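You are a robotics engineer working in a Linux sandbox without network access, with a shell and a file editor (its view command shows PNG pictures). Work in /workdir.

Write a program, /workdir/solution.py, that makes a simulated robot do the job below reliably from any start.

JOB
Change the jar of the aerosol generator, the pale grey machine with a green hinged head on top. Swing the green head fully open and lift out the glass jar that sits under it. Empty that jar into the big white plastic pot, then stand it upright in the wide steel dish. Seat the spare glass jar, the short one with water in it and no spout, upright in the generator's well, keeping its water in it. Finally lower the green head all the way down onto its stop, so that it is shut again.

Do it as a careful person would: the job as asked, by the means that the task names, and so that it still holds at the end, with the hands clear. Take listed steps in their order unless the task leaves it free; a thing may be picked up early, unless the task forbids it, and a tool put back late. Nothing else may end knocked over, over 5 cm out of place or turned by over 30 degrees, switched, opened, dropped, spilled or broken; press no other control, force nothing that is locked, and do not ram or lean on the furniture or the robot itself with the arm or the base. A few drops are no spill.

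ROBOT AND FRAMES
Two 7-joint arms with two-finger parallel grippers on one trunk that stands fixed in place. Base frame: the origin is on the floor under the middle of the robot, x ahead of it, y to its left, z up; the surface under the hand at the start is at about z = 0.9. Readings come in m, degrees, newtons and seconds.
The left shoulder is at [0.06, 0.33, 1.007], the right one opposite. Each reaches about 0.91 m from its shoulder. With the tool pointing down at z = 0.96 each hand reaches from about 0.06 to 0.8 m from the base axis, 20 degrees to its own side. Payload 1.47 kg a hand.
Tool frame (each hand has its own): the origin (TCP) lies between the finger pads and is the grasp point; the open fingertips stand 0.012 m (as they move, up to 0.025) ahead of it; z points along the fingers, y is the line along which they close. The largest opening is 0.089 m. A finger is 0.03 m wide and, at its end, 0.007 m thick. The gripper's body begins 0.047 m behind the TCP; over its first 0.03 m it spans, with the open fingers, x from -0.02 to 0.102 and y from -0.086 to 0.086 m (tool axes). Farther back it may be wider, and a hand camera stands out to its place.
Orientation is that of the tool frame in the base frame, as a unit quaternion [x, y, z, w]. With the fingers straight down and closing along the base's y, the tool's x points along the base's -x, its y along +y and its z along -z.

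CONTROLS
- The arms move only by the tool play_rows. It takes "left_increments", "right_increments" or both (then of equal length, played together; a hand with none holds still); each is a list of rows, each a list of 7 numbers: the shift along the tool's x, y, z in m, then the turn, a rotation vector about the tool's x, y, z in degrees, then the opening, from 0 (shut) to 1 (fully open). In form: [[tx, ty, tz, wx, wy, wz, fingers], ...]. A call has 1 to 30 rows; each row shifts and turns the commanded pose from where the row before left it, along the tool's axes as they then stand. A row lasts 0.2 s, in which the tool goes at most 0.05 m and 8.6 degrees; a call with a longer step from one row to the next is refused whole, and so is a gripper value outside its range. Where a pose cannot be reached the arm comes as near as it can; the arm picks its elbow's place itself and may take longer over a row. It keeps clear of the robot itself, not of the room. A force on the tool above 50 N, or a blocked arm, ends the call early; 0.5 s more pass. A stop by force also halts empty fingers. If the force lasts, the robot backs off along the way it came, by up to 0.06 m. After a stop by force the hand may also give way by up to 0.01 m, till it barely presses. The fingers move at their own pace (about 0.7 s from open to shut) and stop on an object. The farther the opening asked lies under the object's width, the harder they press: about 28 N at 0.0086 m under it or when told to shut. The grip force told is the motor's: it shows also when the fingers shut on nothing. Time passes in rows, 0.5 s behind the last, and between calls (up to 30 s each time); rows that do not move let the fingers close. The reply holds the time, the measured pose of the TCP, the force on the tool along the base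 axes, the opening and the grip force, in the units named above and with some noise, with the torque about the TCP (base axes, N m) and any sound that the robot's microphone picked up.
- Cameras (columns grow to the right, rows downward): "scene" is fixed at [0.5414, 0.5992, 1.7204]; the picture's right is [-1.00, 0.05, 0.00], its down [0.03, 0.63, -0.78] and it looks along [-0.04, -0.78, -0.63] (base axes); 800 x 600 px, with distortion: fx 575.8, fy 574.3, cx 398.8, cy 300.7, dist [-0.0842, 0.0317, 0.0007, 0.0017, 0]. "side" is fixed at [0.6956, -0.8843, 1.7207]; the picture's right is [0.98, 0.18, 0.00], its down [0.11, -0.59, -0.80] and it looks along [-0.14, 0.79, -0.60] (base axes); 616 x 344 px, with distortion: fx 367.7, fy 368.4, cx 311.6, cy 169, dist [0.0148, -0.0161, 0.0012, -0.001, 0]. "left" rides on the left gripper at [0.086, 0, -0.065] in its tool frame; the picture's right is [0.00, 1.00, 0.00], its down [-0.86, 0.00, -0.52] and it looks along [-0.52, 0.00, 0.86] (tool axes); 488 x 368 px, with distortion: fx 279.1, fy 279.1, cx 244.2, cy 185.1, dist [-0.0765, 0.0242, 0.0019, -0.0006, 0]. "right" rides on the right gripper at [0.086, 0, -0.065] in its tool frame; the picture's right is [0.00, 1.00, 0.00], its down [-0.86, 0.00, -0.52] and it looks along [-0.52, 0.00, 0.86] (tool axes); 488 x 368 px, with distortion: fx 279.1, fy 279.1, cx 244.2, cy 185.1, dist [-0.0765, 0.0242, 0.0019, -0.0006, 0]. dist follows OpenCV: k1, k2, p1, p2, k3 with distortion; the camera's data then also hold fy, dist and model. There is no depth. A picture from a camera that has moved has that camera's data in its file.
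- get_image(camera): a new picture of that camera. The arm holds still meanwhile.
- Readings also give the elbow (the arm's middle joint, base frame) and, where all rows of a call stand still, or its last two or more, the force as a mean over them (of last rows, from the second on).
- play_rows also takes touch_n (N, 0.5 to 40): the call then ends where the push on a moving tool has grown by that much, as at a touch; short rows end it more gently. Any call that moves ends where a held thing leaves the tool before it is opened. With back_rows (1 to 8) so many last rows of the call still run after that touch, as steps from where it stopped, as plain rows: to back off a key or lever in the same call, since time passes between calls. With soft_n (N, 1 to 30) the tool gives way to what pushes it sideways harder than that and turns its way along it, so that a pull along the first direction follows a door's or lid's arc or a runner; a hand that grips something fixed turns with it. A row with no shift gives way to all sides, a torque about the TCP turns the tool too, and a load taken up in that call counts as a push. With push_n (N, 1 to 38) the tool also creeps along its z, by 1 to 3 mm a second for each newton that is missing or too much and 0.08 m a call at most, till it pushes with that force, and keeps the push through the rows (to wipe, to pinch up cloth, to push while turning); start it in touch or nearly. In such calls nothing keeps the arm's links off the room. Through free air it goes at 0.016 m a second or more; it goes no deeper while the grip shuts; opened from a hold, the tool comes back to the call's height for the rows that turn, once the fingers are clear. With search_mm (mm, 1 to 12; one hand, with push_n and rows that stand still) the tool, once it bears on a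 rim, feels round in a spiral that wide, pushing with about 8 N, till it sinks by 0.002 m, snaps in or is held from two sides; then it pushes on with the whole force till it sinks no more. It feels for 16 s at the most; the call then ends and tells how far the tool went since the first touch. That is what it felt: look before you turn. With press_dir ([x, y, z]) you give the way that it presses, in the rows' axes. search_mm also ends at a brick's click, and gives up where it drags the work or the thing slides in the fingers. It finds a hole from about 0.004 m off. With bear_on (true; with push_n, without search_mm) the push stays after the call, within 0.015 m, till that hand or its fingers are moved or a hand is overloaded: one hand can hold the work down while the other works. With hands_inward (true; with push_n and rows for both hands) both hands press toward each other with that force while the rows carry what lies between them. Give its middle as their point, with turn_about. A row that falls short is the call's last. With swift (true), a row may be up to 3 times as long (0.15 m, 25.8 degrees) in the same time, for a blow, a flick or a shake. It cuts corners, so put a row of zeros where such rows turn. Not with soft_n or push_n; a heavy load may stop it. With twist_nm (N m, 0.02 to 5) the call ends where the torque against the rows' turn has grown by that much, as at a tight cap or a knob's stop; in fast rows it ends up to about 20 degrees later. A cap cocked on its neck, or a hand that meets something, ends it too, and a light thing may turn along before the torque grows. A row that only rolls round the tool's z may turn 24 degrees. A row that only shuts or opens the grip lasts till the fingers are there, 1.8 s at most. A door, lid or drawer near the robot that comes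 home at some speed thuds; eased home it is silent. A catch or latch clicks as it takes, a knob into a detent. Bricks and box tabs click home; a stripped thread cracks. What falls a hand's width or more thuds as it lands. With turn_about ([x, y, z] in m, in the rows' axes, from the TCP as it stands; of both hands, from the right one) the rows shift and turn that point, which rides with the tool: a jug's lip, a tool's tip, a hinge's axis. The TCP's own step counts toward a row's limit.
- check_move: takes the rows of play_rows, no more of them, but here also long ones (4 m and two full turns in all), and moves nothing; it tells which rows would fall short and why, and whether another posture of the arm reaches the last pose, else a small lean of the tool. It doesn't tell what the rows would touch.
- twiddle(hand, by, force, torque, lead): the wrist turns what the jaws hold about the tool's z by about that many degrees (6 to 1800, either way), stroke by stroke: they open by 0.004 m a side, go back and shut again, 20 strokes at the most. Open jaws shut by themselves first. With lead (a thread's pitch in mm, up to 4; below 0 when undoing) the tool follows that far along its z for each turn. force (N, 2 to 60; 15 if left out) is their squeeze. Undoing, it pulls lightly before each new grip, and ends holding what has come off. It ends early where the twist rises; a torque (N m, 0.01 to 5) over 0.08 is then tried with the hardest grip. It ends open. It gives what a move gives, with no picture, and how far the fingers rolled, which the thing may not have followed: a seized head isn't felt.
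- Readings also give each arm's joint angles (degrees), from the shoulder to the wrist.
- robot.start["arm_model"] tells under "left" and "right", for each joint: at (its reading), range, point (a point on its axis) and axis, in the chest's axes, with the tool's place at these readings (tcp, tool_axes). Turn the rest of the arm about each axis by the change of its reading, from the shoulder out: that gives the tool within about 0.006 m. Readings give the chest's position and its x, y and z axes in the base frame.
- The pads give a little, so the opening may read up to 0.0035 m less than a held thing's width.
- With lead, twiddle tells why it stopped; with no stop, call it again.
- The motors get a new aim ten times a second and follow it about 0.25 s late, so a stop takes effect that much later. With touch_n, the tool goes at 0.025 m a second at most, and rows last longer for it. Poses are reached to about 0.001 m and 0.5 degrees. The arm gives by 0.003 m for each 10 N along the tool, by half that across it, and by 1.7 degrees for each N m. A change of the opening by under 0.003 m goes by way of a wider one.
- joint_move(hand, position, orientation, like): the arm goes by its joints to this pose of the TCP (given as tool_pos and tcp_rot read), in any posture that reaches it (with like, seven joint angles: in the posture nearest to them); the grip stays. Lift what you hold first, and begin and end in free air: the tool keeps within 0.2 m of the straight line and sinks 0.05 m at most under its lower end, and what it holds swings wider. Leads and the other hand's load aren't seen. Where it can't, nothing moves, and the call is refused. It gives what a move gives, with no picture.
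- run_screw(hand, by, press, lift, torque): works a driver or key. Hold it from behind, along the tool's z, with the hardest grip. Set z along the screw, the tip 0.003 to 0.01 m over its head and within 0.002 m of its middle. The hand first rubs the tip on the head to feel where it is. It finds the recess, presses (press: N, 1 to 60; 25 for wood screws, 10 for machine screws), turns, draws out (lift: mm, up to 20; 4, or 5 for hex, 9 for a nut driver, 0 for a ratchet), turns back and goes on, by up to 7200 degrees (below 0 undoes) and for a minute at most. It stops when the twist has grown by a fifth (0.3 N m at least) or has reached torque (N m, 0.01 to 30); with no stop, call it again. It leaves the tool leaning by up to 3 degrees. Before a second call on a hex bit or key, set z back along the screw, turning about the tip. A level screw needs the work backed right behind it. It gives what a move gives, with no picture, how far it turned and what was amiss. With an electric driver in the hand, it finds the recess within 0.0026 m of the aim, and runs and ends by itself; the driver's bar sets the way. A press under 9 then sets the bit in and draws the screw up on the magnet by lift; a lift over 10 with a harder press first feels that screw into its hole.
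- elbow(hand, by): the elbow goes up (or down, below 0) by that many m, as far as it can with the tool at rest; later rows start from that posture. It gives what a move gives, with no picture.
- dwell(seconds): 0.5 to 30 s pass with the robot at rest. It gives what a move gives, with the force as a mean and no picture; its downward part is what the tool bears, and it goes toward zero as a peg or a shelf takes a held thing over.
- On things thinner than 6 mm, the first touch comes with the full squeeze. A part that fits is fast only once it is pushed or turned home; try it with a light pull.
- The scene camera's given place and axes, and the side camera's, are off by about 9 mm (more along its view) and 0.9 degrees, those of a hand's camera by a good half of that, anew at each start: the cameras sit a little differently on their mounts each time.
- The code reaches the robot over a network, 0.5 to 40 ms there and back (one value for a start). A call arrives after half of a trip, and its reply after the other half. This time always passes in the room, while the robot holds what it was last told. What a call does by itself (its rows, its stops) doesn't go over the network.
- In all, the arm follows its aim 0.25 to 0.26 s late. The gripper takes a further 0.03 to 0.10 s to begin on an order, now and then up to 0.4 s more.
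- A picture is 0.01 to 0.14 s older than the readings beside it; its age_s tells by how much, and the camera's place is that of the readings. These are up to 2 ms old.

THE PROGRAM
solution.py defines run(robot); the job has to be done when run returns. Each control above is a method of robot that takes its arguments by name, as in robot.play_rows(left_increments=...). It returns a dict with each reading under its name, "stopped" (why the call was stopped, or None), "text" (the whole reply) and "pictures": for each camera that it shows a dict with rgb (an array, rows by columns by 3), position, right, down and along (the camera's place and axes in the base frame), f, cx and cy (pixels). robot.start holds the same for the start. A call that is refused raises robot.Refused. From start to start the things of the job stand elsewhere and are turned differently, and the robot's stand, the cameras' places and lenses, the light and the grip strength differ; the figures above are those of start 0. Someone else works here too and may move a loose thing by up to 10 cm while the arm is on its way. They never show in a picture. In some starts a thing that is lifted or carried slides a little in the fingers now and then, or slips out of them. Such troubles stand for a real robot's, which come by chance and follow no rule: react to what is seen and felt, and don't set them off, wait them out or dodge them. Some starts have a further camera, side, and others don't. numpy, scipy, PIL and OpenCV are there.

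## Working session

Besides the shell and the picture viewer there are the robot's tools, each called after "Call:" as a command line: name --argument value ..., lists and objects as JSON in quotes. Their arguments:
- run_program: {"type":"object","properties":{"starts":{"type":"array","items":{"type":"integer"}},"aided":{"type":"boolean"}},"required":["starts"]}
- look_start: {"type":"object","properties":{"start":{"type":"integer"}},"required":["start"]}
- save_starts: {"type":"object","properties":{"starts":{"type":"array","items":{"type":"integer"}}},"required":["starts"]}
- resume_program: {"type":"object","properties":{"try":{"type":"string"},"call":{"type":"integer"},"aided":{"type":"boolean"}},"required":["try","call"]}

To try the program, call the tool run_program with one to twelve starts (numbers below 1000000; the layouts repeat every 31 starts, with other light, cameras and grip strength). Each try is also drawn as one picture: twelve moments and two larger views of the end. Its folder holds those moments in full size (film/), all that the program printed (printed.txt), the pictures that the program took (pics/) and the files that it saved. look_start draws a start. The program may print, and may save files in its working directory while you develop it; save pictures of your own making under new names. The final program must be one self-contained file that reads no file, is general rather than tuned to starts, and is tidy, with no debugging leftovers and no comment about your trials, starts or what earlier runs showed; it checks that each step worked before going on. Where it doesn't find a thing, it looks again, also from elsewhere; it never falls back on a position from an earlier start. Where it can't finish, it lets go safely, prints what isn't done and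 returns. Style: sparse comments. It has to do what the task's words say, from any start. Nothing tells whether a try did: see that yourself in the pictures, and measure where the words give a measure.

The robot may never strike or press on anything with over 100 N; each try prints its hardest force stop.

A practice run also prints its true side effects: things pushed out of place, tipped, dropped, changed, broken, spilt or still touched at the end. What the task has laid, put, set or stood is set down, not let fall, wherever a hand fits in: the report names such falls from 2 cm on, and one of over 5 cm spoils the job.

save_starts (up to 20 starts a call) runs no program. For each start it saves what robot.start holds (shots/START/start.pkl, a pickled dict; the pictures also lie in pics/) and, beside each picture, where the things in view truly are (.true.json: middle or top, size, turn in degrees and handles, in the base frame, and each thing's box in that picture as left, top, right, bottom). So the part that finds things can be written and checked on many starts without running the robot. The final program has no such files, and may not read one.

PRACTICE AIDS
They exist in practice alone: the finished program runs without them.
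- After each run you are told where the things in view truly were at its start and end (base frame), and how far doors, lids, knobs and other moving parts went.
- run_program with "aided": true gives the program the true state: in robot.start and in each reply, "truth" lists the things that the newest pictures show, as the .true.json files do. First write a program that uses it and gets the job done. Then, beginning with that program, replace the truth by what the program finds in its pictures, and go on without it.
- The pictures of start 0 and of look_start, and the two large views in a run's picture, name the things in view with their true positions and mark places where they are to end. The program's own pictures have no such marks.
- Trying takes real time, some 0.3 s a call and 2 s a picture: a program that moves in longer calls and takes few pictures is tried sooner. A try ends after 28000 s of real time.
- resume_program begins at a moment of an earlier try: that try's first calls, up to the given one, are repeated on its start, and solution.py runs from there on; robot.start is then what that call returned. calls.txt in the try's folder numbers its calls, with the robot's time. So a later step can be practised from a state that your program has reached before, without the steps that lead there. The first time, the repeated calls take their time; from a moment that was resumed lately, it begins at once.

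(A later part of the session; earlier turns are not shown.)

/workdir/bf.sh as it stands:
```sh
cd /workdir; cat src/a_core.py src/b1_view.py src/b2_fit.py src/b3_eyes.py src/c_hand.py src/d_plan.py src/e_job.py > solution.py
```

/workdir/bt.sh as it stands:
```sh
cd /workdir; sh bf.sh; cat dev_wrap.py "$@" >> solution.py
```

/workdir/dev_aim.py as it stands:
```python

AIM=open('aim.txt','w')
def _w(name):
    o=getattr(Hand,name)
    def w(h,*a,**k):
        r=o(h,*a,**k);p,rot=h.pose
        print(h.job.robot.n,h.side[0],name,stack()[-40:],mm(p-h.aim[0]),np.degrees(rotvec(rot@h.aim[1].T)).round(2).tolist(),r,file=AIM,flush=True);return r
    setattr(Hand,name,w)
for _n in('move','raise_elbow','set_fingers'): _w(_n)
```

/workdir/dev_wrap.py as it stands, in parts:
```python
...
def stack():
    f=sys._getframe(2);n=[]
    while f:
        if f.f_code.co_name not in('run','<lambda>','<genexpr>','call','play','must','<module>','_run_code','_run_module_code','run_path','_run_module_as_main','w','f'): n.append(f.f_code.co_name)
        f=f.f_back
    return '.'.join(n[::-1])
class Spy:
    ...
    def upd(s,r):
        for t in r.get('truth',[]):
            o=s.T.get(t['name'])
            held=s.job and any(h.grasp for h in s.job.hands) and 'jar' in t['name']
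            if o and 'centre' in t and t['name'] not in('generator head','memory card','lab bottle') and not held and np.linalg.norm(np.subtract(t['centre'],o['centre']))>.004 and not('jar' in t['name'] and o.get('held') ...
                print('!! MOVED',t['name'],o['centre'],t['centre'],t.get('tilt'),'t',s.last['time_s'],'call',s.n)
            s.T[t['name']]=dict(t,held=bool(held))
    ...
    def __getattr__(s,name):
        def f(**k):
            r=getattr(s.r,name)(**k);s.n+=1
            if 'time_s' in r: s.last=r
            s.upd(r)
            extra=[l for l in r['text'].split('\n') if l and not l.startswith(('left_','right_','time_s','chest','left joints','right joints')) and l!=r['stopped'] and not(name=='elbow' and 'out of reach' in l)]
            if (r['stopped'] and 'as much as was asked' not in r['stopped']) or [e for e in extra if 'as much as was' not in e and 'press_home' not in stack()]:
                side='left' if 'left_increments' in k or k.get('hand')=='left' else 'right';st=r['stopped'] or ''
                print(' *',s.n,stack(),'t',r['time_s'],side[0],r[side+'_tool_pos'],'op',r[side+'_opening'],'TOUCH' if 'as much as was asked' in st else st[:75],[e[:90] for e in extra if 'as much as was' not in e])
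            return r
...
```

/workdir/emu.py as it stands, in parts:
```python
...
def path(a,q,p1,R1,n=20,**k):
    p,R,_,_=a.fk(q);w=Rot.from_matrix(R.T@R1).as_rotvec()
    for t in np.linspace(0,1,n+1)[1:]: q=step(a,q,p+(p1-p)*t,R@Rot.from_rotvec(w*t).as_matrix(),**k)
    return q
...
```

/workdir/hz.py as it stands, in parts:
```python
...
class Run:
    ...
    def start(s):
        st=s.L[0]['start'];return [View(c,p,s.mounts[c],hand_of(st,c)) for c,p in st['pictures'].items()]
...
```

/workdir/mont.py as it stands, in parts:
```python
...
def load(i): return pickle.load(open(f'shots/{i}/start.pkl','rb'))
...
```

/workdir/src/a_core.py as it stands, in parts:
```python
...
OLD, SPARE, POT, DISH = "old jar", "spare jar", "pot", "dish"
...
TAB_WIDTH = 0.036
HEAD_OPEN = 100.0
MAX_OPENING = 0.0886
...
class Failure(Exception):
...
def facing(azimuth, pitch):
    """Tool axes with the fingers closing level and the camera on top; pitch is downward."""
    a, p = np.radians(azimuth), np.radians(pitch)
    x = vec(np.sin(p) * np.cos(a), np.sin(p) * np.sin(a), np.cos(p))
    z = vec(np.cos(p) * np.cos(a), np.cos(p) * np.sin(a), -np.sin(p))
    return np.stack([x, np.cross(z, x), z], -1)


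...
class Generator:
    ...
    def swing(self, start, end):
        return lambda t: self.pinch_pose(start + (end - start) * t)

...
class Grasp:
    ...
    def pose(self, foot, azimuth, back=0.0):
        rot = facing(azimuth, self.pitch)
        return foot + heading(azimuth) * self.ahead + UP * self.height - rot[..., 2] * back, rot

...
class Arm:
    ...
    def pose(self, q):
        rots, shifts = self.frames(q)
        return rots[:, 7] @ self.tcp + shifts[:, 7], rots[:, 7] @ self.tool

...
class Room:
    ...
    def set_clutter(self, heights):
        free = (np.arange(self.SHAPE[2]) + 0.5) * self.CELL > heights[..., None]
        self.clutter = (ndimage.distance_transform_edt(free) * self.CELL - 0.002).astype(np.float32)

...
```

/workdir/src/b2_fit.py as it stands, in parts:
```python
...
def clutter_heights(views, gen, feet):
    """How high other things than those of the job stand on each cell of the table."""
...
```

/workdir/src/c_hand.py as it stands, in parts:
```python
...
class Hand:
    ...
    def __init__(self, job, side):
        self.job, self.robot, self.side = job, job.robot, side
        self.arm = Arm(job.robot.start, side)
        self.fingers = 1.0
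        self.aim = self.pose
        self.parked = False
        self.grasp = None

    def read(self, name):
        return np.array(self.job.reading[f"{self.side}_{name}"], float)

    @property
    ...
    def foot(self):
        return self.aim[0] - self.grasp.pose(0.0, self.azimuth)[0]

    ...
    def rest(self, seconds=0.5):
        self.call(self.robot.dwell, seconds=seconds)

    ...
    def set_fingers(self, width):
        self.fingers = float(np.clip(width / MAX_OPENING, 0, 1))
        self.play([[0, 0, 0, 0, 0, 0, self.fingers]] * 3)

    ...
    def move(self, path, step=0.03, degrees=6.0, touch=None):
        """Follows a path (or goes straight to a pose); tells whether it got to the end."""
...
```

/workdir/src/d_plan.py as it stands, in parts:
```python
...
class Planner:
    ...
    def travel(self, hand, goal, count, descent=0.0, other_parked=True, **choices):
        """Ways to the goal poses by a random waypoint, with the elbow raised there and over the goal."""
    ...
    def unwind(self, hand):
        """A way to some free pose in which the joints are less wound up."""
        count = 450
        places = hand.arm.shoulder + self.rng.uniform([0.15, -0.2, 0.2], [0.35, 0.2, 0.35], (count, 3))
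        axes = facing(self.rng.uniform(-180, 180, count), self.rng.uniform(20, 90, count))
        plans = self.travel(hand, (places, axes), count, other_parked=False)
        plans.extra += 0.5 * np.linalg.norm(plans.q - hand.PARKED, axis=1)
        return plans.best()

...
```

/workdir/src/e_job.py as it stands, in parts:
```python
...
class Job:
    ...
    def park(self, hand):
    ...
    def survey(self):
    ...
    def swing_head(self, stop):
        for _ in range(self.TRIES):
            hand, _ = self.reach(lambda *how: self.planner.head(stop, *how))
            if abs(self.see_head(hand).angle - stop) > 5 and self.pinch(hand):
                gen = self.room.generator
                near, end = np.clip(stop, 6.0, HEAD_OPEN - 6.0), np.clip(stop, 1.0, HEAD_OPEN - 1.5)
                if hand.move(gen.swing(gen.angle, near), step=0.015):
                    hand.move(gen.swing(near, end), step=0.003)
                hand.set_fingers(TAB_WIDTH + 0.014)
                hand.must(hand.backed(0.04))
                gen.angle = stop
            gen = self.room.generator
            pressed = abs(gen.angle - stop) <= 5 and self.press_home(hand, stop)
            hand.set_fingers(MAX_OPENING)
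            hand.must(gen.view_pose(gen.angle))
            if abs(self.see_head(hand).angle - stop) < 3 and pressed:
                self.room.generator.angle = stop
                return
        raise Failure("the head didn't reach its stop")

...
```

```bash
cd /workdir && cat > t_pk.py <<'EOF'
import hz
from hz import *
exec(open('src/c_hand.py').read()+open('src/d_plan.py').read()+open('src/e_job.py').read())
class Rb: pass
def setup(name,i=-1):
    R=Run(name);rb=Rb();rb.start=R.L[0]['start'];j=Job(rb);room=j.room;e=R.L[i]
    room.generator=g=Generator(e['gen']['well'],e['gen']['yaw'],0);room.feet=dict(R.L[R.ns]['feet'])
    f=f'runs/{name}/heights.npy'
    if not os.path.exists(f): np.save(f,clutter_heights(R.survey()+[v for v in R.start() if v.hand],g,room.feet))
    room.set_clutter(np.load(f));g.angle=e['gen']['angle']
    room.feet=dict(e['feet']);j.reading=dict(e['reading']);j.emptied=e['emptied'];j.jar=e['jar']
    for h in j.hands: h.aim=h.pose;h.parked=h.side!=e['cam']
    return j,[h for h in j.hands if h.side==e['cam']][0]
def go(h,plan): h.aim=plan['entry'],plan['entry axes'];h.job.reading[h.side+'_joint angles']=np.degrees(plan['q'])
if __name__=='__main__':
  for name in sys.argv[1:]:
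    j,h=setup(name);print(name,h.side,np.degrees(h.q).round())
    for k in range(4):
        b=j.planner.park(h);print(' park %.1f'%b['cost'],b['worst'].round(2),np.degrees(b['q']).round())
        if b['cost']<8: break
        b=j.planner.unwind(h);print(' unw  %.1f'%b['cost'],b['worst'].round(2),np.degrees(b['q']).round());go(h,b)
EOF
python t_pk.py 026_start107 025_start54 023_start20 023_start25; cut -c1-130 runs/026_start105/aim.txt | sed -n '38,200p' | awk 'NR%2==0' | head -70
```

```text
026_start107 right [ -75.  -53.   57.  111. -105.  -42.  146.]
 park 85.4 [0.25 1.64 1.14 1.85] [ -62.   17.  -15.   29. -174.  -95.  175.]
 unw  2.6 [0.   0.   0.32 0.  ] [ -10.  -22.   -8.  102. -149.  -77.  122.]
 park 71.1 [0.   0.34 1.14 1.6 ] [ -61.    9.  -20.   39. -172.  -95.  173.]
 unw  2.1 [0. 0. 0. 0.] [   0.  -29.    2.  115. -131.  -54.  121.]
 park 80.1 [0.27 0.81 1.14 1.47] [ -64.   14.   -7.   33. -175.  -95.  175.]
 unw  2.2 [0. 0. 0. 0.] [ -10.  -37.    0.  116. -130.  -50.  126.]
 park 99.4 [0.59 0.   1.14 3.71] [ -53.   25.  -94.   28. -129.  -95.  153.]
 unw  1.4 [0.37 0.   0.   0.  ] [-24. -50.  -5. 117.  19.  61. -26.]
025_start54 left [ 17.  -6.  23. 113. 109. -36. -93.]
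 park 62.9 [0.   0.   1.14 1.57] [ -68.    6.  -11.   37.  175.  -95. -175.]
 unw  1.2 [0. 0. 0. 0.] [  -8.  -19.  -16.  100.   34.  112. -105.]
 park 0.1 [0. 0. 0. 0.] [-44. -26. -14.  84.  -8. 116.   9.]
023_start20 right [ 39.  -4.   4. 112. 106. -40. -89.]
 park 30.9 [0.33 1.35 1.14 0.09] [-51. -25. -11.  84.  -6. 116.   7.]
 unw  0.9 [0. 0. 0. 0.] [-21. -29.  -9.  93.  29.  99. -59.]
 park 0.1 [0. 0. 0. 0.] [-48. -25. -12.  84.  -7. 116.   8.]
023_start25 left [-10.   4.  48. 104. 105. -38. -94.]
 park 63.3 [0.   0.   1.14 1.68] [ -64.    4.  -16.   38.  175.  -95. -175.]
 unw  0.6 [0.  0.  0.  0.2] [-53. -25.  17.  94.  12.  96. -16.]
 park 0.2 [0. 0. 0. 0.] [-68. -24.  -1.  84.  -1. 115.   0.]
46 r move survey.look_round.travel [1.4, -1.0, -0.2] [-0.13, 0.04, 0.23] True
49 r move survey.look_round.travel [-1.5, -0.1, -1.0] [-0.1, 0.23, -0.14] True
51 r move survey.look_round.travel [-1.3, -0.7, -0.6] [-0.05, 0.14, 0.01] True
54 r move survey.look_round.park.travel [0.2, 0.3, -1.0] [-0.21, 0.12, -0.18] True
56 r move survey.look_round.park.travel [1.7, -1.3, 0.5] [-0.0, 0.03, 0.28] True
58 l move swing_head.reach.travel [0.1, 1.3, 0.0] [-0.05, 0.06, -0.11] True
60 l move swing_head.reach.travel [0.6, -1.6, 0.7] [0.09, -0.25, -0.24] True
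63 l move swing_head.pinch [1.5, -2.0, -2.6] [0.16, 0.26, -0.03] True
66 l move swing_head.pinch [0.1, -2.8, 0.2] [0.16, 0.14, -0.09] True
68 l set_fingers swing_head.pinch [-1.1, -0.3, 0.2] [0.21, 0.05, 0.4] None
70 l move swing_head [-1.8, -0.3, -0.9] [-0.01, 0.45, 0.09] True
72 l move swing_head [0.9, -1.0, 0.8] [0.01, -0.2, -0.23] True
74 l move swing_head.press_home [0.2, -0.7, 0.2] [-0.08, 0.06, -0.15] True
77 l move swing_head.press_home [0.0, 0.0, 0.0] [0.0, 0.0, 0.0] False
79 l set_fingers swing_head [-1.2, -1.1, -1.2] [0.24, -0.27, 0.02] None
82 l move handle.take.reach.travel [0.1, -0.2, -3.2] [0.2, -0.3, -0.17] True
84 l move handle.take.reach.travel [-0.5, -0.5, -0.9] [0.22, -0.3, 0.18] True
86 l move handle.take.reach.travel [-0.7, 0.2, -2.5] [0.22, -0.3, 0.18] True
90 l move handle.take.close_in [0.8, -0.8, -1.1] [0.22, -0.3, 0.18] True
93 l move handle.lift [0.4, 0.1, -0.1] [0.22, -0.3, 0.18] True
97 l move handle.empty [-0.2, 2.0, -2.4] [0.22, -0.2, -0.11] True
101 l move handle.empty [-0.1, 2.0, -3.1] [0.29, -0.07, -0.08] True
106 l move handle.empty.pour [1.3, 0.5, -1.9] [0.01, -0.46, 0.12] True
109 l move handle.empty [0.7, 1.2, -1.6] [0.39, -0.37, 0.19] True
113 l raise_elbow handle.stand_in_dish.bring_near [0.5, 1.4, 0.4] [0.12, -0.34, 0.24] None
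117 l move handle.stand_in_dish [0.9, 2.0, -0.8] [0.21, -0.3, 0.38] True
122 l move handle.stand_in_dish.lower [0.0, 0.0, 0.0] [0.0, 0.0, 0.0] False
124 l move handle.stand_in_dish.let_go [-1.4, -1.4, -0.1] [0.1, -0.06, 0.11] True
127 l move handle.take.reach.travel [0.5, 0.8, -0.2] [0.08, 0.27, 0.07] True
129 l move handle.take.reach.travel [-0.5, 0.7, -0.5] [-0.12, -0.02, 0.01] True
131 l move handle.take.reach.travel [-1.0, -2.1, -0.6] [-0.07, 0.0, -0.08] True
135 l move handle.take.close_in [-0.4, -0.4, -0.6] [-0.07, 0.0, -0.08] True
138 l move handle.lift [-2.1, -0.9, -0.3] [-0.07, 0.0, -0.08] True
142 l move handle.seat.bring_over_well [-1.9, -0.4, -1.5] [-0.28, -0.17, -0.14] True
146 l move handle.seat.bring_over_well [0.1, 1.6, -0.2] [-0.14, 0.03, -0.24] True
150 l move handle.seat.lower [0.0, 0.0, 0.0] [0.0, 0.0, 0.0] False
152 l move handle.seat.let_go [-0.0, 0.3, -0.1] [0.0, 0.0, 0.0] True
155 l move swing_head.reach.travel [3.0, -0.4, 0.7] [-0.05, 0.26, 0.09] True
157 l move swing_head.reach.travel [2.0, 0.5, 0.2] [0.09, 0.32, 0.27] True
160 l move swing_head.pinch [2.2, 1.5, 1.2] [-0.01, 0.31, 0.36] True
163 l move swing_head.pinch [3.7, 2.8, 0.7] [-0.08, 0.5, 0.03] True
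165 l set_fingers swing_head.pinch [0.5, 0.1, 0.5] [-0.07, 0.34, -0.13] None
167 l move swing_head [-2.9, -0.6, 0.3] [0.02, 0.51, 0.28] True
169 l move swing_head [1.2, -0.9, -0.5] [0.0, 0.51, 0.12] True
171 l move swing_head.press_home [1.2, -0.9, 0.1] [0.0, 0.51, 0.12] True
173 l move swing_head.press_home [0.7, -0.5, 1.2] [0.1, 0.48, 0.18] True
176 l move swing_head.press_home [2.1, 1.4, 0.5] [-0.01, -0.09, -0.3] True
178 l move swing_head [0.9, 1.1, -0.6] [0.03, 0.24, 0.28] True
181 l raise_elbow stand_down.park_both.park.travel [0.1, 0.6, 0.7] [-0.14, -0.11, -0.01] None
183 l raise_elbow stand_down.park_both.park.travel [-1.6, 0.0, 1.3] [-0.03, -0.14, -0.12] None
```

```bash
cd /workdir; python - <<'EOF'
def sub(p,a,b):
    s=open(p).read();assert a in s,a;open(p,'w').write(s.replace(a,b))
sub('src/d_plan.py','''        count = 450
        places = hand.arm.shoulder + self.rng.uniform([0.15, -0.2, 0.2], [0.35, 0.2, 0.35], (count, 3))
        axes = facing(self.rng.uniform(-180, 180, count), self.rng.uniform(20, 90, count))
        plans = self.travel(hand, (places, axes), count, other_parked=False)
        plans.extra += 0.5 * np.linalg.norm(plans.q - hand.PARKED, axis=1)
''','''        count = 600
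        share = self.rng.uniform(0.3, 1.0, (count, 1))
        places, axes = hand.arm.pose(hand.q + (hand.PARKED - hand.q) * share + self.rng.normal(0, 0.3, (count, 7)))
        places[:, 2] = np.maximum(places[:, 2], 1.2)
        plans = self.travel(hand, (places, axes), count, other_parked=False)
        plans.extra += np.linalg.norm(plans.q - hand.PARKED, axis=1)
''')
EOF
cat > t_pk2.py <<'EOF'
from t_pk import *
rng=np.random.default_rng(1)
for name in sys.argv[1:]:
    j,h=setup(name);q0,aim=np.degrees(h.q),h.aim;o=[]
    for rep in range(6):
        j.reading[h.side+'_joint angles']=q0;h.aim=aim;w=[]
        for k in range(4):
            b=j.planner.park(h)
            if b['cost']<8: break
            b=j.planner.unwind(h);go(h,b);w.append('%.1f'%b['worst'].max())
        else: k=9
        o.append('%d(%s)'%(k,','.join(w)))
    print(name,q0.round(),*o,flush=True)
EOF
(python t_pk2.py 026_start107 025_start54 023_start23 > /tmp/a.txt & python t_pk2.py 023_start20 023_start25 021_start15 > /tmp/b.txt; wait); cat /tmp/a.txt /tmp/b.txt; for r in 105 107; do grep -E "seat|close_in|lift" runs/026_start$r/aim.txt | tail -13 | cut -c1-120; done
```

```text
026_start107 [ -75.  -53.   57.  111. -105.  -42.  146.] 1(0.0) 1(0.4) 1(0.5) 1(0.1) 1(0.2) 1(0.6)
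025_start54 [ 17.  -6.  23. 113. 109. -36. -93.] 1(0.4) 1(0.0) 0() 1(0.0) 1(0.1) 0()
023_start23 [ -4.  -8.  42. 113. 113. -35. -95.] 1(0.1) 1(0.2) 1(0.1) 1(0.0) 1(0.0) 1(0.4)
023_start20 [ 39.  -4.   4. 112. 106. -40. -89.] 1(0.0) 1(0.1) 0() 1(0.0) 1(0.0) 1(0.0)
023_start25 [-10.   4.  48. 104. 105. -38. -94.] 1(0.0) 1(0.1) 1(0.4) 1(0.3) 1(0.0) 1(0.0)
021_start15 [ -3.  -7.  41. 112. 113. -35. -95.] 1(0.1) 1(0.2) 1(0.1) 1(0.0) 1(0.0) 1(0.0)
95 l move handle.lift [0.1, 1.3, -1.2] [0.39, -0.15, 0.14] True
133 l move handle.take.close_in [-0.3, -0.8, 0.4] [-0.07, 0.0, -0.08] True
135 l move handle.take.close_in [-0.4, -0.4, -0.6] [-0.07, 0.0, -0.08] True
136 l set_fingers handle.take.close_in [-0.3, -0.2, -1.0] [-0.07, 0.0, -0.08] None
138 l move handle.lift [-2.1, -0.9, -0.3] [-0.07, 0.0, -0.08] True
140 l move handle.lift [-0.6, -0.1, -0.4] [-0.31, 0.19, -0.01] True
142 l move handle.seat.bring_over_well [-1.9, -0.4, -1.5] [-0.28, -0.17, -0.14] True
143 l raise_elbow handle.seat.bring_over_well [-2.0, 0.1, -1.2] [-0.28, -0.17, -0.14] None
146 l move handle.seat.bring_over_well [0.1, 1.6, -0.2] [-0.14, 0.03, -0.24] True
148 l move handle.seat.lower [-1.1, -1.0, -0.8] [-0.08, 0.17, -0.19] True
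150 l move handle.seat.lower [0.0, 0.0, 0.0] [0.0, 0.0, 0.0] False
151 l set_fingers handle.seat.let_go [0.0, 0.0, 0.0] [0.0, 0.0, 0.0] None
152 l move handle.seat.let_go [-0.0, 0.3, -0.1] [0.0, 0.0, 0.0] True
95 r move handle.lift [1.3, -1.0, -0.1] [-0.06, -0.03, -0.1] True
137 l move handle.take.close_in [0.2, -2.2, 1.7] [-0.17, 0.09, -0.1] True
139 l move handle.take.close_in [1.2, -2.8, 2.0] [-0.17, 0.09, -0.1] True
140 l set_fingers handle.take.close_in [1.0, -2.8, 2.1] [-0.17, 0.09, -0.1] None
142 l move handle.lift [0.2, -2.1, 3.1] [-0.15, -0.0, -0.09] True
144 l move handle.lift [0.3, -0.0, 2.5] [-0.27, 0.21, 0.0] True
146 l move handle.seat.bring_over_well [1.2, 0.3, 2.0] [-0.25, 0.02, -0.07] True
147 l raise_elbow handle.seat.bring_over_well [1.1, 0.6, 2.2] [-0.25, 0.02, -0.07] None
150 l move handle.seat.bring_over_well [2.3, -0.4, 2.3] [-0.28, 0.03, 0.01] True
152 l move handle.seat.lower [2.3, -1.6, 4.2] [-0.23, 0.06, -0.08] True
154 l move handle.seat.lower [0.0, 0.0, 0.0] [0.0, 0.0, 0.0] False
155 l set_fingers handle.seat.let_go [0.0, 0.0, 0.0] [0.05, -0.01, 0.15] None
156 l move handle.seat.let_go [-0.6, -1.8, 0.6] [0.05, -0.01, 0.15] True
```

```bash
cd /workdir && python - <<'EOF'
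def sub(p,a,b):
    s=open(p).read();assert a in s,a;open(p,'w').write(s.replace(a,b))
sub('src/c_hand.py','''                self.aim = self.pose
                return False
        return True
''','''                self.aim = self.pose
                return False
        if np.linalg.norm(self.read("ft_force")) < 5:
            # Small errors would add up from move to move.
            self.aim = self.pose[0], self.aim[1]
        return True
''')
EOF
cat > dev_fail.py <<'EOF'

# fakes one Failure per try, at a place chosen by the start's layout
_st={}
def _once(cls,name,key,after=False,when=lambda *a:True):
    o=getattr(cls,name)
    def w(j,*a,**k):
        mode=int(round(j.robot.start['left_tool_pos'][0]*1e4+j.robot.start['right_tool_pos'][0]*1e4))%5
        mode=MODES.get(tuple(np.round(j.robot.foot(POT)[:2],2).tolist()),mode)
        go=mode==key and not _st and when(j,*a)
        if go and not after: _st[1]=1;print('FAKE before',name,j.robot.n);raise Failure('fake')
        r=o(j,*a,**k)
        if go: _st[1]=1;print('FAKE after',name,j.robot.n);raise Failure('fake')
        return r
    setattr(cls,name,w)
MODES={(.35,-.47):0,(.33,-.13):1,(.28,-.08):2,(.42,-.45):3,(.43,-.14):4}
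_once(Job,'pour',0)
_once(Job,'lower',1,when=lambda j,*a:j.jar==OLD)
_once(Job,'bring_over_well',2,True)
_once(Job,'pinch',3,True,when=lambda j,*a:j.jar==SPARE)
_once(Job,'let_go',4,True,when=lambda j,*a:j.jar==SPARE)
EOF
sh bt.sh dev_fail.py dev_aim.py
```

```text
(no output)
```

Call:
run_program --starts '[119,121,123,134,135]' --aided true

```text
start 119: the program ran to its end; ended at 523 s after 281 calls; force stops 0; side effects: none; picture: runs/027_start119/film.png
truly, at the start (base frame, m): generator head middle [0.774, 0.01, 1.091], turned to -0.0 degrees (shut 0.0, open 100.0); generator jar middle [0.755, 0.01, 1.039], turned -90.0 degrees; waste water pot middle [0.354, -0.469, 0.965], turned -67.0 degrees; steel parts dish middle [0.379, -0.125, 0.921], turned 162.0 degrees; spare jar middle [0.258, 0.168, 0.939], turned -38.0 degrees; well of the generator top [0.755, 0.01, 1.0], turned -90.0 degrees
truly, at the end (base frame, m): generator head middle [0.774, 0.01, 1.091], turned to -0.0 degrees (shut 0.0, open 100.0); generator jar middle [0.38, -0.127, 0.953], turned -125.0 degrees; waste water pot middle [0.354, -0.469, 0.965], turned -67.0 degrees; steel parts dish middle [0.379, -0.125, 0.921], turned 162.0 degrees; spare jar middle [0.754, 0.01, 1.039], turned -145.0 degrees; well of the generator top [0.755, 0.01, 1.0], turned -90.0 degrees
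truly, parts that move: generator head turns from 0 (shut) to 100 (open) degrees: -0 at the start, -0 to 100 on the way, -0 at the end; cleaner spray trigger turns from 0 (shut) to 20 (open) degrees: -0 at the start, -0 to -0 on the way, -0 at the end; generator switch turns from -12 (shut) to 12 (open) degrees: -12 at the start, -12 to -12 on the way, -12 at the end; fan speed dial turns from -120 (shut) to 120 (open) degrees: -120 at the start, -120 to -120 on the way, -120 at the end; fan switch turns from -12 (shut) to 12 (open) degrees: -12 at the start, -12 to -12 on the way, -12 at the end; lab balance side door slides from 0 (shut) to 108 (open) mm: 0 at the start, 0 to 0 on the way, 0 at the end; lab balance tare button slides from 0 (shut) to 2 (open) mm: -0 at the start, -0 to -0 on the way, -0 at the end
FAKE before pour 110
Held up: fake.
  survey 175 None {} tilt 0 0
cpu 108 pics 70

start 121: the program ran to its end; ended at 491 s after 279 calls; force stops 0; side effects: none; picture: runs/027_start121/film.png
truly, at the start (base frame, m): generator head middle [0.774, 0.11, 1.091], turned to -0.0 degrees (shut 0.0, open 100.0); generator jar middle [0.755, 0.11, 1.039], turned -90.0 degrees; waste water pot middle [0.334, -0.128, 0.965], turned -136.0 degrees; steel parts dish middle [0.345, 0.079, 0.921], turned -3.0 degrees; spare jar middle [0.419, 0.49, 0.939], turned -79.0 degrees; well of the generator top [0.755, 0.11, 1.0], turned -90.0 degrees; absolute filter middle [0.545, -0.36, 0.95], turned -86.0 degrees; clogged filter middle [0.57, -0.27, 0.95], turned -77.0 degrees; coarse filter middle [0.565, -0.455, 0.95], turned -99.0 degrees; memory card middle [0.53, -0.18, 0.902], turned -78.0 degrees
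truly, at the end (base frame, m): generator head middle [0.774, 0.11, 1.091], turned to -0.0 degrees (shut 0.0, open 100.0); generator jar middle [0.346, 0.078, 0.953], turned 161.0 degrees; waste water pot middle [0.334, -0.128, 0.965], turned -135.0 degrees; steel parts dish middle [0.345, 0.079, 0.921], turned -3.0 degrees; spare jar middle [0.754, 0.112, 1.039], turned -66.0 degrees; well of the generator top [0.755, 0.11, 1.0], turned -90.0 degrees
truly, parts that move: generator head turns from 0 (shut) to 100 (open) degrees: -0 at the start, -0 to 100 on the way, -0 at the end; cleaner spray trigger turns from 0 (shut) to 20 (open) degrees: -0 at the start, -0 to -0 on the way, -0 at the end; generator switch turns from -12 (shut) to 12 (open) degrees: -12 at the start, -12 to -12 on the way, -12 at the end; fan speed dial turns from -120 (shut) to 120 (open) degrees: -120 at the start, -120 to -120 on the way, -120 at the end; fan switch turns from -12 (shut) to 12 (open) degrees: -12 at the start, -12 to -12 on the way, -12 at the end; lab balance tare button slides from 0 (shut) to 2 (open) mm: -0 at the start, -0 to -0 on the way, -0 at the end; lab oven heat dial turns from 0 (shut) to 270 (open) degrees: 0 at the start, 0 to 0 on the way, 0 at the end; lab balance side door slides from 0 (shut) to 108 (open) mm: 0 at the start, 0 to 0 on the way, 0 at the end
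FAKE before lower 124
Held up: fake.
  survey 189 None {'spa': [2.5, -1.2, 0.0]} tilt 0 0
cpu 98 pics 71

start 123: the program ran to its end; ended at 474 s after 275 calls; force stops 0; side effects: none; picture: runs/027_start123/film.png
truly, at the start (base frame, m): generator head middle [0.774, 0.21, 1.091], turned to -0.0 degrees (shut 0.0, open 100.0); generator jar middle [0.755, 0.21, 1.039], turned -90.0 degrees; waste water pot middle [0.278, -0.082, 0.965], turned 97.0 degrees; steel parts dish middle [0.297, 0.162, 0.921], turned 117.0 degrees; spare jar middle [0.39, 0.369, 0.939], turned -93.0 degrees; well of the generator top [0.755, 0.21, 1.0], turned -90.0 degrees; absolute filter middle [0.545, -0.26, 0.95], turned -86.0 degrees; coarse filter middle [0.565, -0.355, 0.95], turned -99.0 degrees; clogged filter middle [0.57, -0.17, 0.95], turned -77.0 degrees
truly, at the end (base frame, m): generator head middle [0.774, 0.21, 1.091], turned to -0.0 degrees (shut 0.0, open 100.0); generator jar middle [0.297, 0.162, 0.953], turned -164.0 degrees; waste water pot middle [0.278, -0.082, 0.965], turned 97.0 degrees; steel parts dish middle [0.297, 0.162, 0.921], turned 117.0 degrees; spare jar middle [0.756, 0.208, 1.039], turned -31.0 degrees; well of the generator top [0.755, 0.21, 1.0], turned -90.0 degrees
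truly, parts that move: generator head turns from 0 (shut) to 100 (open) degrees: -0 at the start, -0 to 100 on the way, -0 at the end; cleaner spray trigger turns from 0 (shut) to 20 (open) degrees: -0 at the start, -0 to -0 on the way, -0 at the end; generator switch turns from -12 (shut) to 12 (open) degrees: -12 at the start, -12 to -12 on the way, -12 at the end; fan speed dial turns from -120 (shut) to 120 (open) degrees: -120 at the start, -120 to -120 on the way, -120 at the end; fan switch turns from -12 (shut) to 12 (open) degrees: -12 at the start, -12 to -12 on the way, -12 at the end; lab balance tare button slides from 0 (shut) to 2 (open) mm: -0 at the start, -0 to -0 on the way, -0 at the end; lab balance side door slides from 0 (shut) to 108 (open) mm: 0 at the start, 0 to 0 on the way, 0 at the end
FAKE after bring_over_well 152
Held up: fake.
  survey 214 None {} tilt 0 0
 * 255 swing_head.move t 441.6 l [0.6757, 0.2099, 1.1104] op 0.036  ['heard: thud']
  UNWIND 267 1.4 [0.0, 0.0, 0.0, 0.0] 
cpu 83 pics 64

start 134: the program ran to its end; ended at 469 s after 275 calls; force stops 0; side effects: none; picture: runs/027_start134/film.png
truly, at the start (base frame, m): generator head middle [0.824, -0.14, 1.091], turned to -0.0 degrees (shut 0.0, open 100.0); generator jar middle [0.805, -0.14, 1.039], turned -90.0 degrees; waste water pot middle [0.421, -0.45, 0.965], turned -166.0 degrees; steel parts dish middle [0.364, -0.153, 0.921], turned 38.0 degrees; spare jar middle [0.508, 0.241, 0.939], turned -170.0 degrees; well of the generator top [0.805, -0.14, 1.0], turned -90.0 degrees; weighing dish middle [0.58, 0.365, 0.912], turned -90.0 degrees; salt pot middle [0.62, 0.26, 0.93], turned -90.0 degrees; beaker middle [0.6, 0.15, 0.947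], turned -90.0 degrees; cleaner spray trigger middle [0.813, 0.23, 1.125], turned to -0.0 degrees (shut 0.0, open 20.0); stirring spoon middle [0.64, 0.51, 0.907], turned -83.0 degrees; lab balance tare button middle [0.762, 0.38, 0.961], slid to -0.0 (shut 0.0, open 0.002)
truly, at the end (base frame, m): generator head middle [0.824, -0.14, 1.091], turned to -0.0 degrees (shut 0.0, open 100.0); generator jar middle [0.366, -0.152, 0.953], turned -100.0 degrees; waste water pot middle [0.421, -0.45, 0.965], turned -166.0 degrees; steel parts dish middle [0.364, -0.153, 0.921], turned 38.0 degrees; spare jar middle [0.806, -0.138, 1.039], turned 146.0 degrees; well of the generator top [0.805, -0.14, 1.0], turned -90.0 degrees
truly, parts that move: generator head turns from 0 (shut) to 100 (open) degrees: -0 at the start, -0 to 100 on the way, -0 at the end; cleaner spray trigger turns from 0 (shut) to 20 (open) degrees: -0 at the start, -0 to -0 on the way, -0 at the end; lab balance tare button slides from 0 (shut) to 2 (open) mm: -0 at the start, -0 to -0 on the way, -0 at the end; lab oven door turns from 0 (shut) to 110 (open) degrees: 0 at the start, 0 to 0 on the way, 0 at the end; fan speed dial turns from -120 (shut) to 120 (open) degrees: -120 at the start, -120 to -120 on the way, -120 at the end; fan switch turns from -12 (shut) to 12 (open) degrees: -12 at the start, -12 to -12 on the way, -12 at the end; generator switch turns from -12 (shut) to 12 (open) degrees: -12 at the start, -12 to -12 on the way, -12 at the end; lab balance side door slides from 0 (shut) to 108 (open) mm: 0 at the start, 0 to 0 on the way, 0 at the end
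  held 122 [-0.2, 0.1, -0.2] h 55 tilt -7/7
FAKE after pinch 190
Held up: fake.
  survey 246 None {'spa': [-2.2, -0.1, -0.2], 'gen': [0.1, -0.1, -2.1]} tilt 0 0
cpu 78 pics 63

start 135: the program ran to its end; ended at 407 s after 240 calls; force stops 0; side effects: none; picture: runs/027_start135/film.png
truly, at the start (base frame, m): generator head middle [0.824, 0.16, 1.091], turned to -0.0 degrees (shut 0.0, open 100.0); generator jar middle [0.805, 0.16, 1.039], turned -90.0 degrees; waste water pot middle [0.43, -0.139, 0.965], turned -159.0 degrees; steel parts dish middle [0.341, 0.105, 0.921], turned -2.0 degrees; spare jar middle [0.41, 0.338, 0.939], turned -59.0 degrees; well of the generator top [0.805, 0.16, 1.0], turned -90.0 degrees; absolute filter middle [0.595, -0.31, 0.95], turned -86.0 degrees; coarse filter middle [0.615, -0.405, 0.95], turned -99.0 degrees; clogged filter middle [0.62, -0.22, 0.95], turned -77.0 degrees
truly, at the end (base frame, m): generator head middle [0.824, 0.16, 1.091], turned to -0.0 degrees (shut 0.0, open 100.0); generator jar middle [0.34, 0.105, 0.953], turned 132.0 degrees; waste water pot middle [0.43, -0.139, 0.965], turned -159.0 degrees; steel parts dish middle [0.341, 0.105, 0.921], turned -2.0 degrees; spare jar middle [0.805, 0.159, 1.039], turned -7.0 degrees; well of the generator top [0.805, 0.16, 1.0], turned -90.0 degrees
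truly, parts that move: generator head turns from 0 (shut) to 100 (open) degrees: -0 at the start, -0 to 100 on the way, -0 at the end; cleaner spray trigger turns from 0 (shut) to 20 (open) degrees: -0 at the start, -0 to -0 on the way, -0 at the end; generator switch turns from -12 (shut) to 12 (open) degrees: -12 at the start, -12 to -12 on the way, -12 at the end; fan speed dial turns from -120 (shut) to 120 (open) degrees: -120 at the start, -120 to -120 on the way, -120 at the end; fan switch turns from -12 (shut) to 12 (open) degrees: -12 at the start, -12 to -12 on the way, -12 at the end; lab balance tare button slides from 0 (shut) to 2 (open) mm: -0 at the start, -0 to -0 on the way, -0 at the end; lab balance side door slides from 0 (shut) to 108 (open) mm: 0 at the start, 0 to 0 on the way, 0 at the end; lab oven heat dial turns from 0 (shut) to 270 (open) degrees: 0 at the start, 0 to 0 on the way, 0 at the end
  lower 127 6.1 mm
FAKE after let_go 157
Held up: fake.
  survey 211 None {} tilt 0 0
cpu 71 pics 55
```

```bash
cd /workdir; grep -E "^(24[4-9]|25[0-9]|26[0-6]) " runs/027_start123/aim.txt | cut -c1-110; sed -n 248,266p runs/027_start123/calls.txt | tr '\n' ';'; grep -l thud runs/*/printed.txt | tr '\n' ' '; grep -h thud runs/01[5-9]*/printed.txt runs/02*/printed.txt | cut -c1-150 | head -20
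```

```text
244 l raise_elbow swing_head.reach.travel [0.0, 0.0, -0.1] [0.22, 0.02, -0.29] None
245 l move swing_head.reach.travel [0.0, 0.0, 0.0] [0.24, -0.24, -0.07] True
246 l raise_elbow swing_head.reach.travel [-0.1, 0.1, 0.2] [0.24, -0.24, -0.23] None
248 l move swing_head.pinch [0.0, 0.0, 0.0] [0.07, -0.11, 0.26] True
250 l set_fingers swing_head.pinch [-0.2, -0.2, 0.8] [0.01, -0.27, -0.15] None
251 l move swing_head.pinch [0.0, 0.0, 0.0] [0.01, -0.27, -0.03] True
252 l move swing_head.pinch [0.0, 0.0, 0.0] [0.01, -0.2, -0.19] True
253 l set_fingers swing_head.pinch [0.2, 0.7, -0.1] [0.01, -0.2, -0.03] None
254 l move swing_head [0.0, 0.0, 0.0] [0.15, -0.43, -0.04] True
255 l move swing_head [0.0, 0.0, 0.0] [0.23, -0.63, 0.03] True
256 l set_fingers swing_head [-0.1, 0.5, -2.2] [0.31, -0.13, -0.06] None
257 l move swing_head [0.0, 0.0, 0.0] [0.31, -0.13, -0.06] True
258 l set_fingers swing_head.press_home [0.7, 0.1, 1.3] [0.23, -0.13, 0.03] None
259 l move swing_head.press_home [0.0, 0.0, 0.0] [0.23, -0.13, 0.03] True
260 l move swing_head.press_home [0.0, 0.0, 0.0] [0.03, -0.25, -0.12] True
261 l move swing_head.press_home [0.0, 0.0, 0.0] [0.09, -0.09, -0.22] True
263 l move swing_head.press_home [0.0, 0.0, 0.0] [0.0, 0.0, 0.0] False
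264 l move swing_head.press_home [0.0, 0.0, 0.0] [0.09, -0.19, -0.21] True
265 l set_fingers swing_head [0.0, 0.5, -0.3] [0.1, 0.07, 0.2] None
266 l move swing_head [0.0, 0.0, 0.0] [-0.16, -0.01, 0.17] True
248 428.6 s play_rows;249 428.6 s get_image;250 430.1 s play_rows;251 431.0 s play_rows;252 433.5 s play_rows;253 435.0 s play_rows;254 439.5 s play_rows;255 441.6 s play_rows;256 442.9 s play_rows;257 443.8 s play_rows;258 445.3 s play_rows;259 446.2 s play_rows;260 447.9 s play_rows;261 449.0 s play_rows;262 453.2 s play_rows;263 454.2 s dwell;264 455.1 s play_rows;265 456.8 s play_rows;266 458.5 s play_rows;runs/014_start22/printed.txt runs/015_start6/printed.txt runs/027_start123/printed.txt  * 155 swing_head.press_home.move t 268.9 r [0.6293, -0.2399, 1.1216] op 0.0 TOUCH ['heard: thud']
 * 255 swing_head.move t 441.6 l [0.6757, 0.2099, 1.1104] op 0.036  ['heard: thud']
```

```bash
cd /workdir && cat > e7.py <<'EOF'

def run(robot):
    j=Job.__new__(Job);j.robot=robot;j.reading=robot.start
    class H(Hand):
        def __init__(s,job,side): s.job,s.robot,s.side,s.fingers,s.grasp=job,job.robot,side,(TAB_WIDTH-.005)/MAX_OPENING,None;s.aim=s.pose
        def call(s,control,**a):
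            r=Hand.call(s,control,**a);t=[x for x in s.job.reading.get('truth',[]) if x['name']=='generator head']
            print('   ',s.job.reading['time_s'],t and t[0]['now'],s.read('ft_force'),'THUD' if 'thud' in s.job.reading['text'] else '','stop' if r else '');return r
    h=H(j,'left');g=Generator([.755,.21,1.0],0,100)
    h.move(g.swing(100,6),step=.015);last=6
    for step in(.006,.003,.0015,.0008):
        print('step',step);h.move(g.swing(6,-.5),step=step);h.move(g.swing(-.5,6),step=.005)
    print('small');
    for a in(4,3,2,1.5,1): h.move(g.swing(last,a),step=.001);last=a
    print('release');h.set_fingers(TAB_WIDTH+.014);h.rest(1)
EOF
cat src/a_core.py src/c_hand.py > solution.py; echo "class Job: pass" >> solution.py; cat e7.py >> solution.py
```

```text
(no output)
```

Call:
resume_program --try "027_start123" --call 253 --aided true

```text
start 123: the program ran to its end; ended at 471 s after 16 calls; force stops 0; side effects: none; picture: runs/028_start123/film.png
truly, at the start (base frame, m): generator head middle [0.774, 0.21, 1.091], turned to -0.0 degrees (shut 0.0, open 100.0); generator jar middle [0.755, 0.21, 1.039], turned -90.0 degrees; waste water pot middle [0.278, -0.082, 0.965], turned 97.0 degrees; steel parts dish middle [0.297, 0.162, 0.921], turned 117.0 degrees; spare jar middle [0.39, 0.369, 0.939], turned -93.0 degrees; well of the generator top [0.755, 0.21, 1.0], turned -90.0 degrees; absolute filter middle [0.545, -0.26, 0.95], turned -86.0 degrees; coarse filter middle [0.565, -0.355, 0.95], turned -99.0 degrees; clogged filter middle [0.57, -0.17, 0.95], turned -77.0 degrees
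truly, at the end (base frame, m): generator head middle [0.773, 0.21, 1.092], turned to 0.4 degrees (shut 0.0, open 100.0); generator jar middle [0.297, 0.162, 0.953], turned -164.0 degrees; waste water pot middle [0.278, -0.082, 0.965], turned 97.0 degrees; steel parts dish middle [0.297, 0.162, 0.921], turned 117.0 degrees; spare jar middle [0.756, 0.209, 1.039], turned -31.0 degrees; well of the generator top [0.755, 0.21, 1.0], turned -90.0 degrees; generator switch middle [0.664, 0.147, 0.951], turned to -12.0 degrees (shut -12.0, open 12.0); aerosol generator middle [0.775, 0.21, 0.988], turned -90.0 degrees; rubber stamp middle [0.63, 0.06, 0.939], turned -90.0 degrees; ink pad middle [0.565, 0.24, 0.908], turned -90.0 degrees; test record card middle [0.53, 0.07, 0.901], turned -90.0 degrees; fan switch middle [0.704, -0.028, 0.936], turned to -12.0 degrees (shut -12.0, open 12.0); sponge middle [0.81, 0.41, 0.916]; flask of salt water middle [0.69, 0.49, 0.972], turned -90.0 degrees; wash bottle middle [0.95, 0.379, 1.005], turned -90.0 degrees; memory card middle [0.62, -0.065, 0.902], turned -107.0 degrees
truly, parts that move: generator head turns from 0 (shut) to 100 (open) degrees: -0 at the start, -0 to 100 on the way, 0.4 at the end; cleaner spray trigger turns from 0 (shut) to 20 (open) degrees: -0 at the start, -0 to -0 on the way, -0 at the end; generator switch turns from -12 (shut) to 12 (open) degrees: -12 at the start, -12 to -12 on the way, -12 at the end; fan speed dial turns from -120 (shut) to 120 (open) degrees: -120 at the start, -120 to -120 on the way, -120 at the end; fan switch turns from -12 (shut) to 12 (open) degrees: -12 at the start, -12 to -12 on the way, -12 at the end; top drawer slides from 0 (shut) to 475 (open) mm: 0 at the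 start, 0 to 0 on the way, 0 at the end; second drawer slides from 0 (shut) to 475 (open) mm: 0 at the start, 0 to 0 on the way, 0 at the end; lab balance tare button slides from 0 (shut) to 2 (open) mm: -0 at the start, -0 to -0 on the way, -0 at the end
    439.6 4.9 [2.4 1.2 0.7]  
step 0.006
    441.3 -0.0 [-1.   0.6  3.1] THUD 
    443.2 4.4 [-3.5  1.  -0.2]  
step 0.003
    445.6 -0.0 [-0.4  0.   5.2] THUD 
    447.4 4.7 [-1.3  0.  -1.3]  
step 0.0015
    451.0 -0.0 [0.8 0.4 3.2]  
    452.9 3.2 [-5.5  1.  -2.7]  
step 0.0008
    458.4 -0.0 [-2.6  1.4  6. ]  
    460.3 3.9 [-4.5  1.4 -2.2]  
small
    462.6 3.2 [-3.6  1.8  0.7]  
    464.3 2.4 [-2.8  3.2  0.9]  
    466.0 1.2 [-0.1  2.9  0.5]  
    466.9 1.1 [0.8 3.7 0.3]  
    467.8 0.5 [0.8 3.7 0.4]  
release
    469.5 0.4 [ 0.3  0.  -1.2]  
    471.1 0.4 [0.7 0.6 0.1]
```

```bash
cd /workdir && python - <<'EOF'
def sub(p,a,b):
    s=open(p).read();assert a in s,a;open(p,'w').write(s.replace(a,b))
sub('src/e_job.py',"np.clip(stop, 6.0, HEAD_OPEN - 6.0)","np.clip(stop, 8.0, HEAD_OPEN - 6.0)")
sub('src/e_job.py',"hand.move(gen.swing(near, end), step=0.003)","hand.move(gen.swing(near, end), step=0.001)")
sub('dev_wrap.py',"if 'as much as was' not in e and 'press_home' not in stack()]","if 'as much as was' not in e and('heard' in e or 'press_home' not in stack())]")
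sub('dev_wrap.py',"'memory card','lab bottle')","'memory card','lab bottle','cap')")
EOF
sh bt.sh
```

```text
(no output)
```

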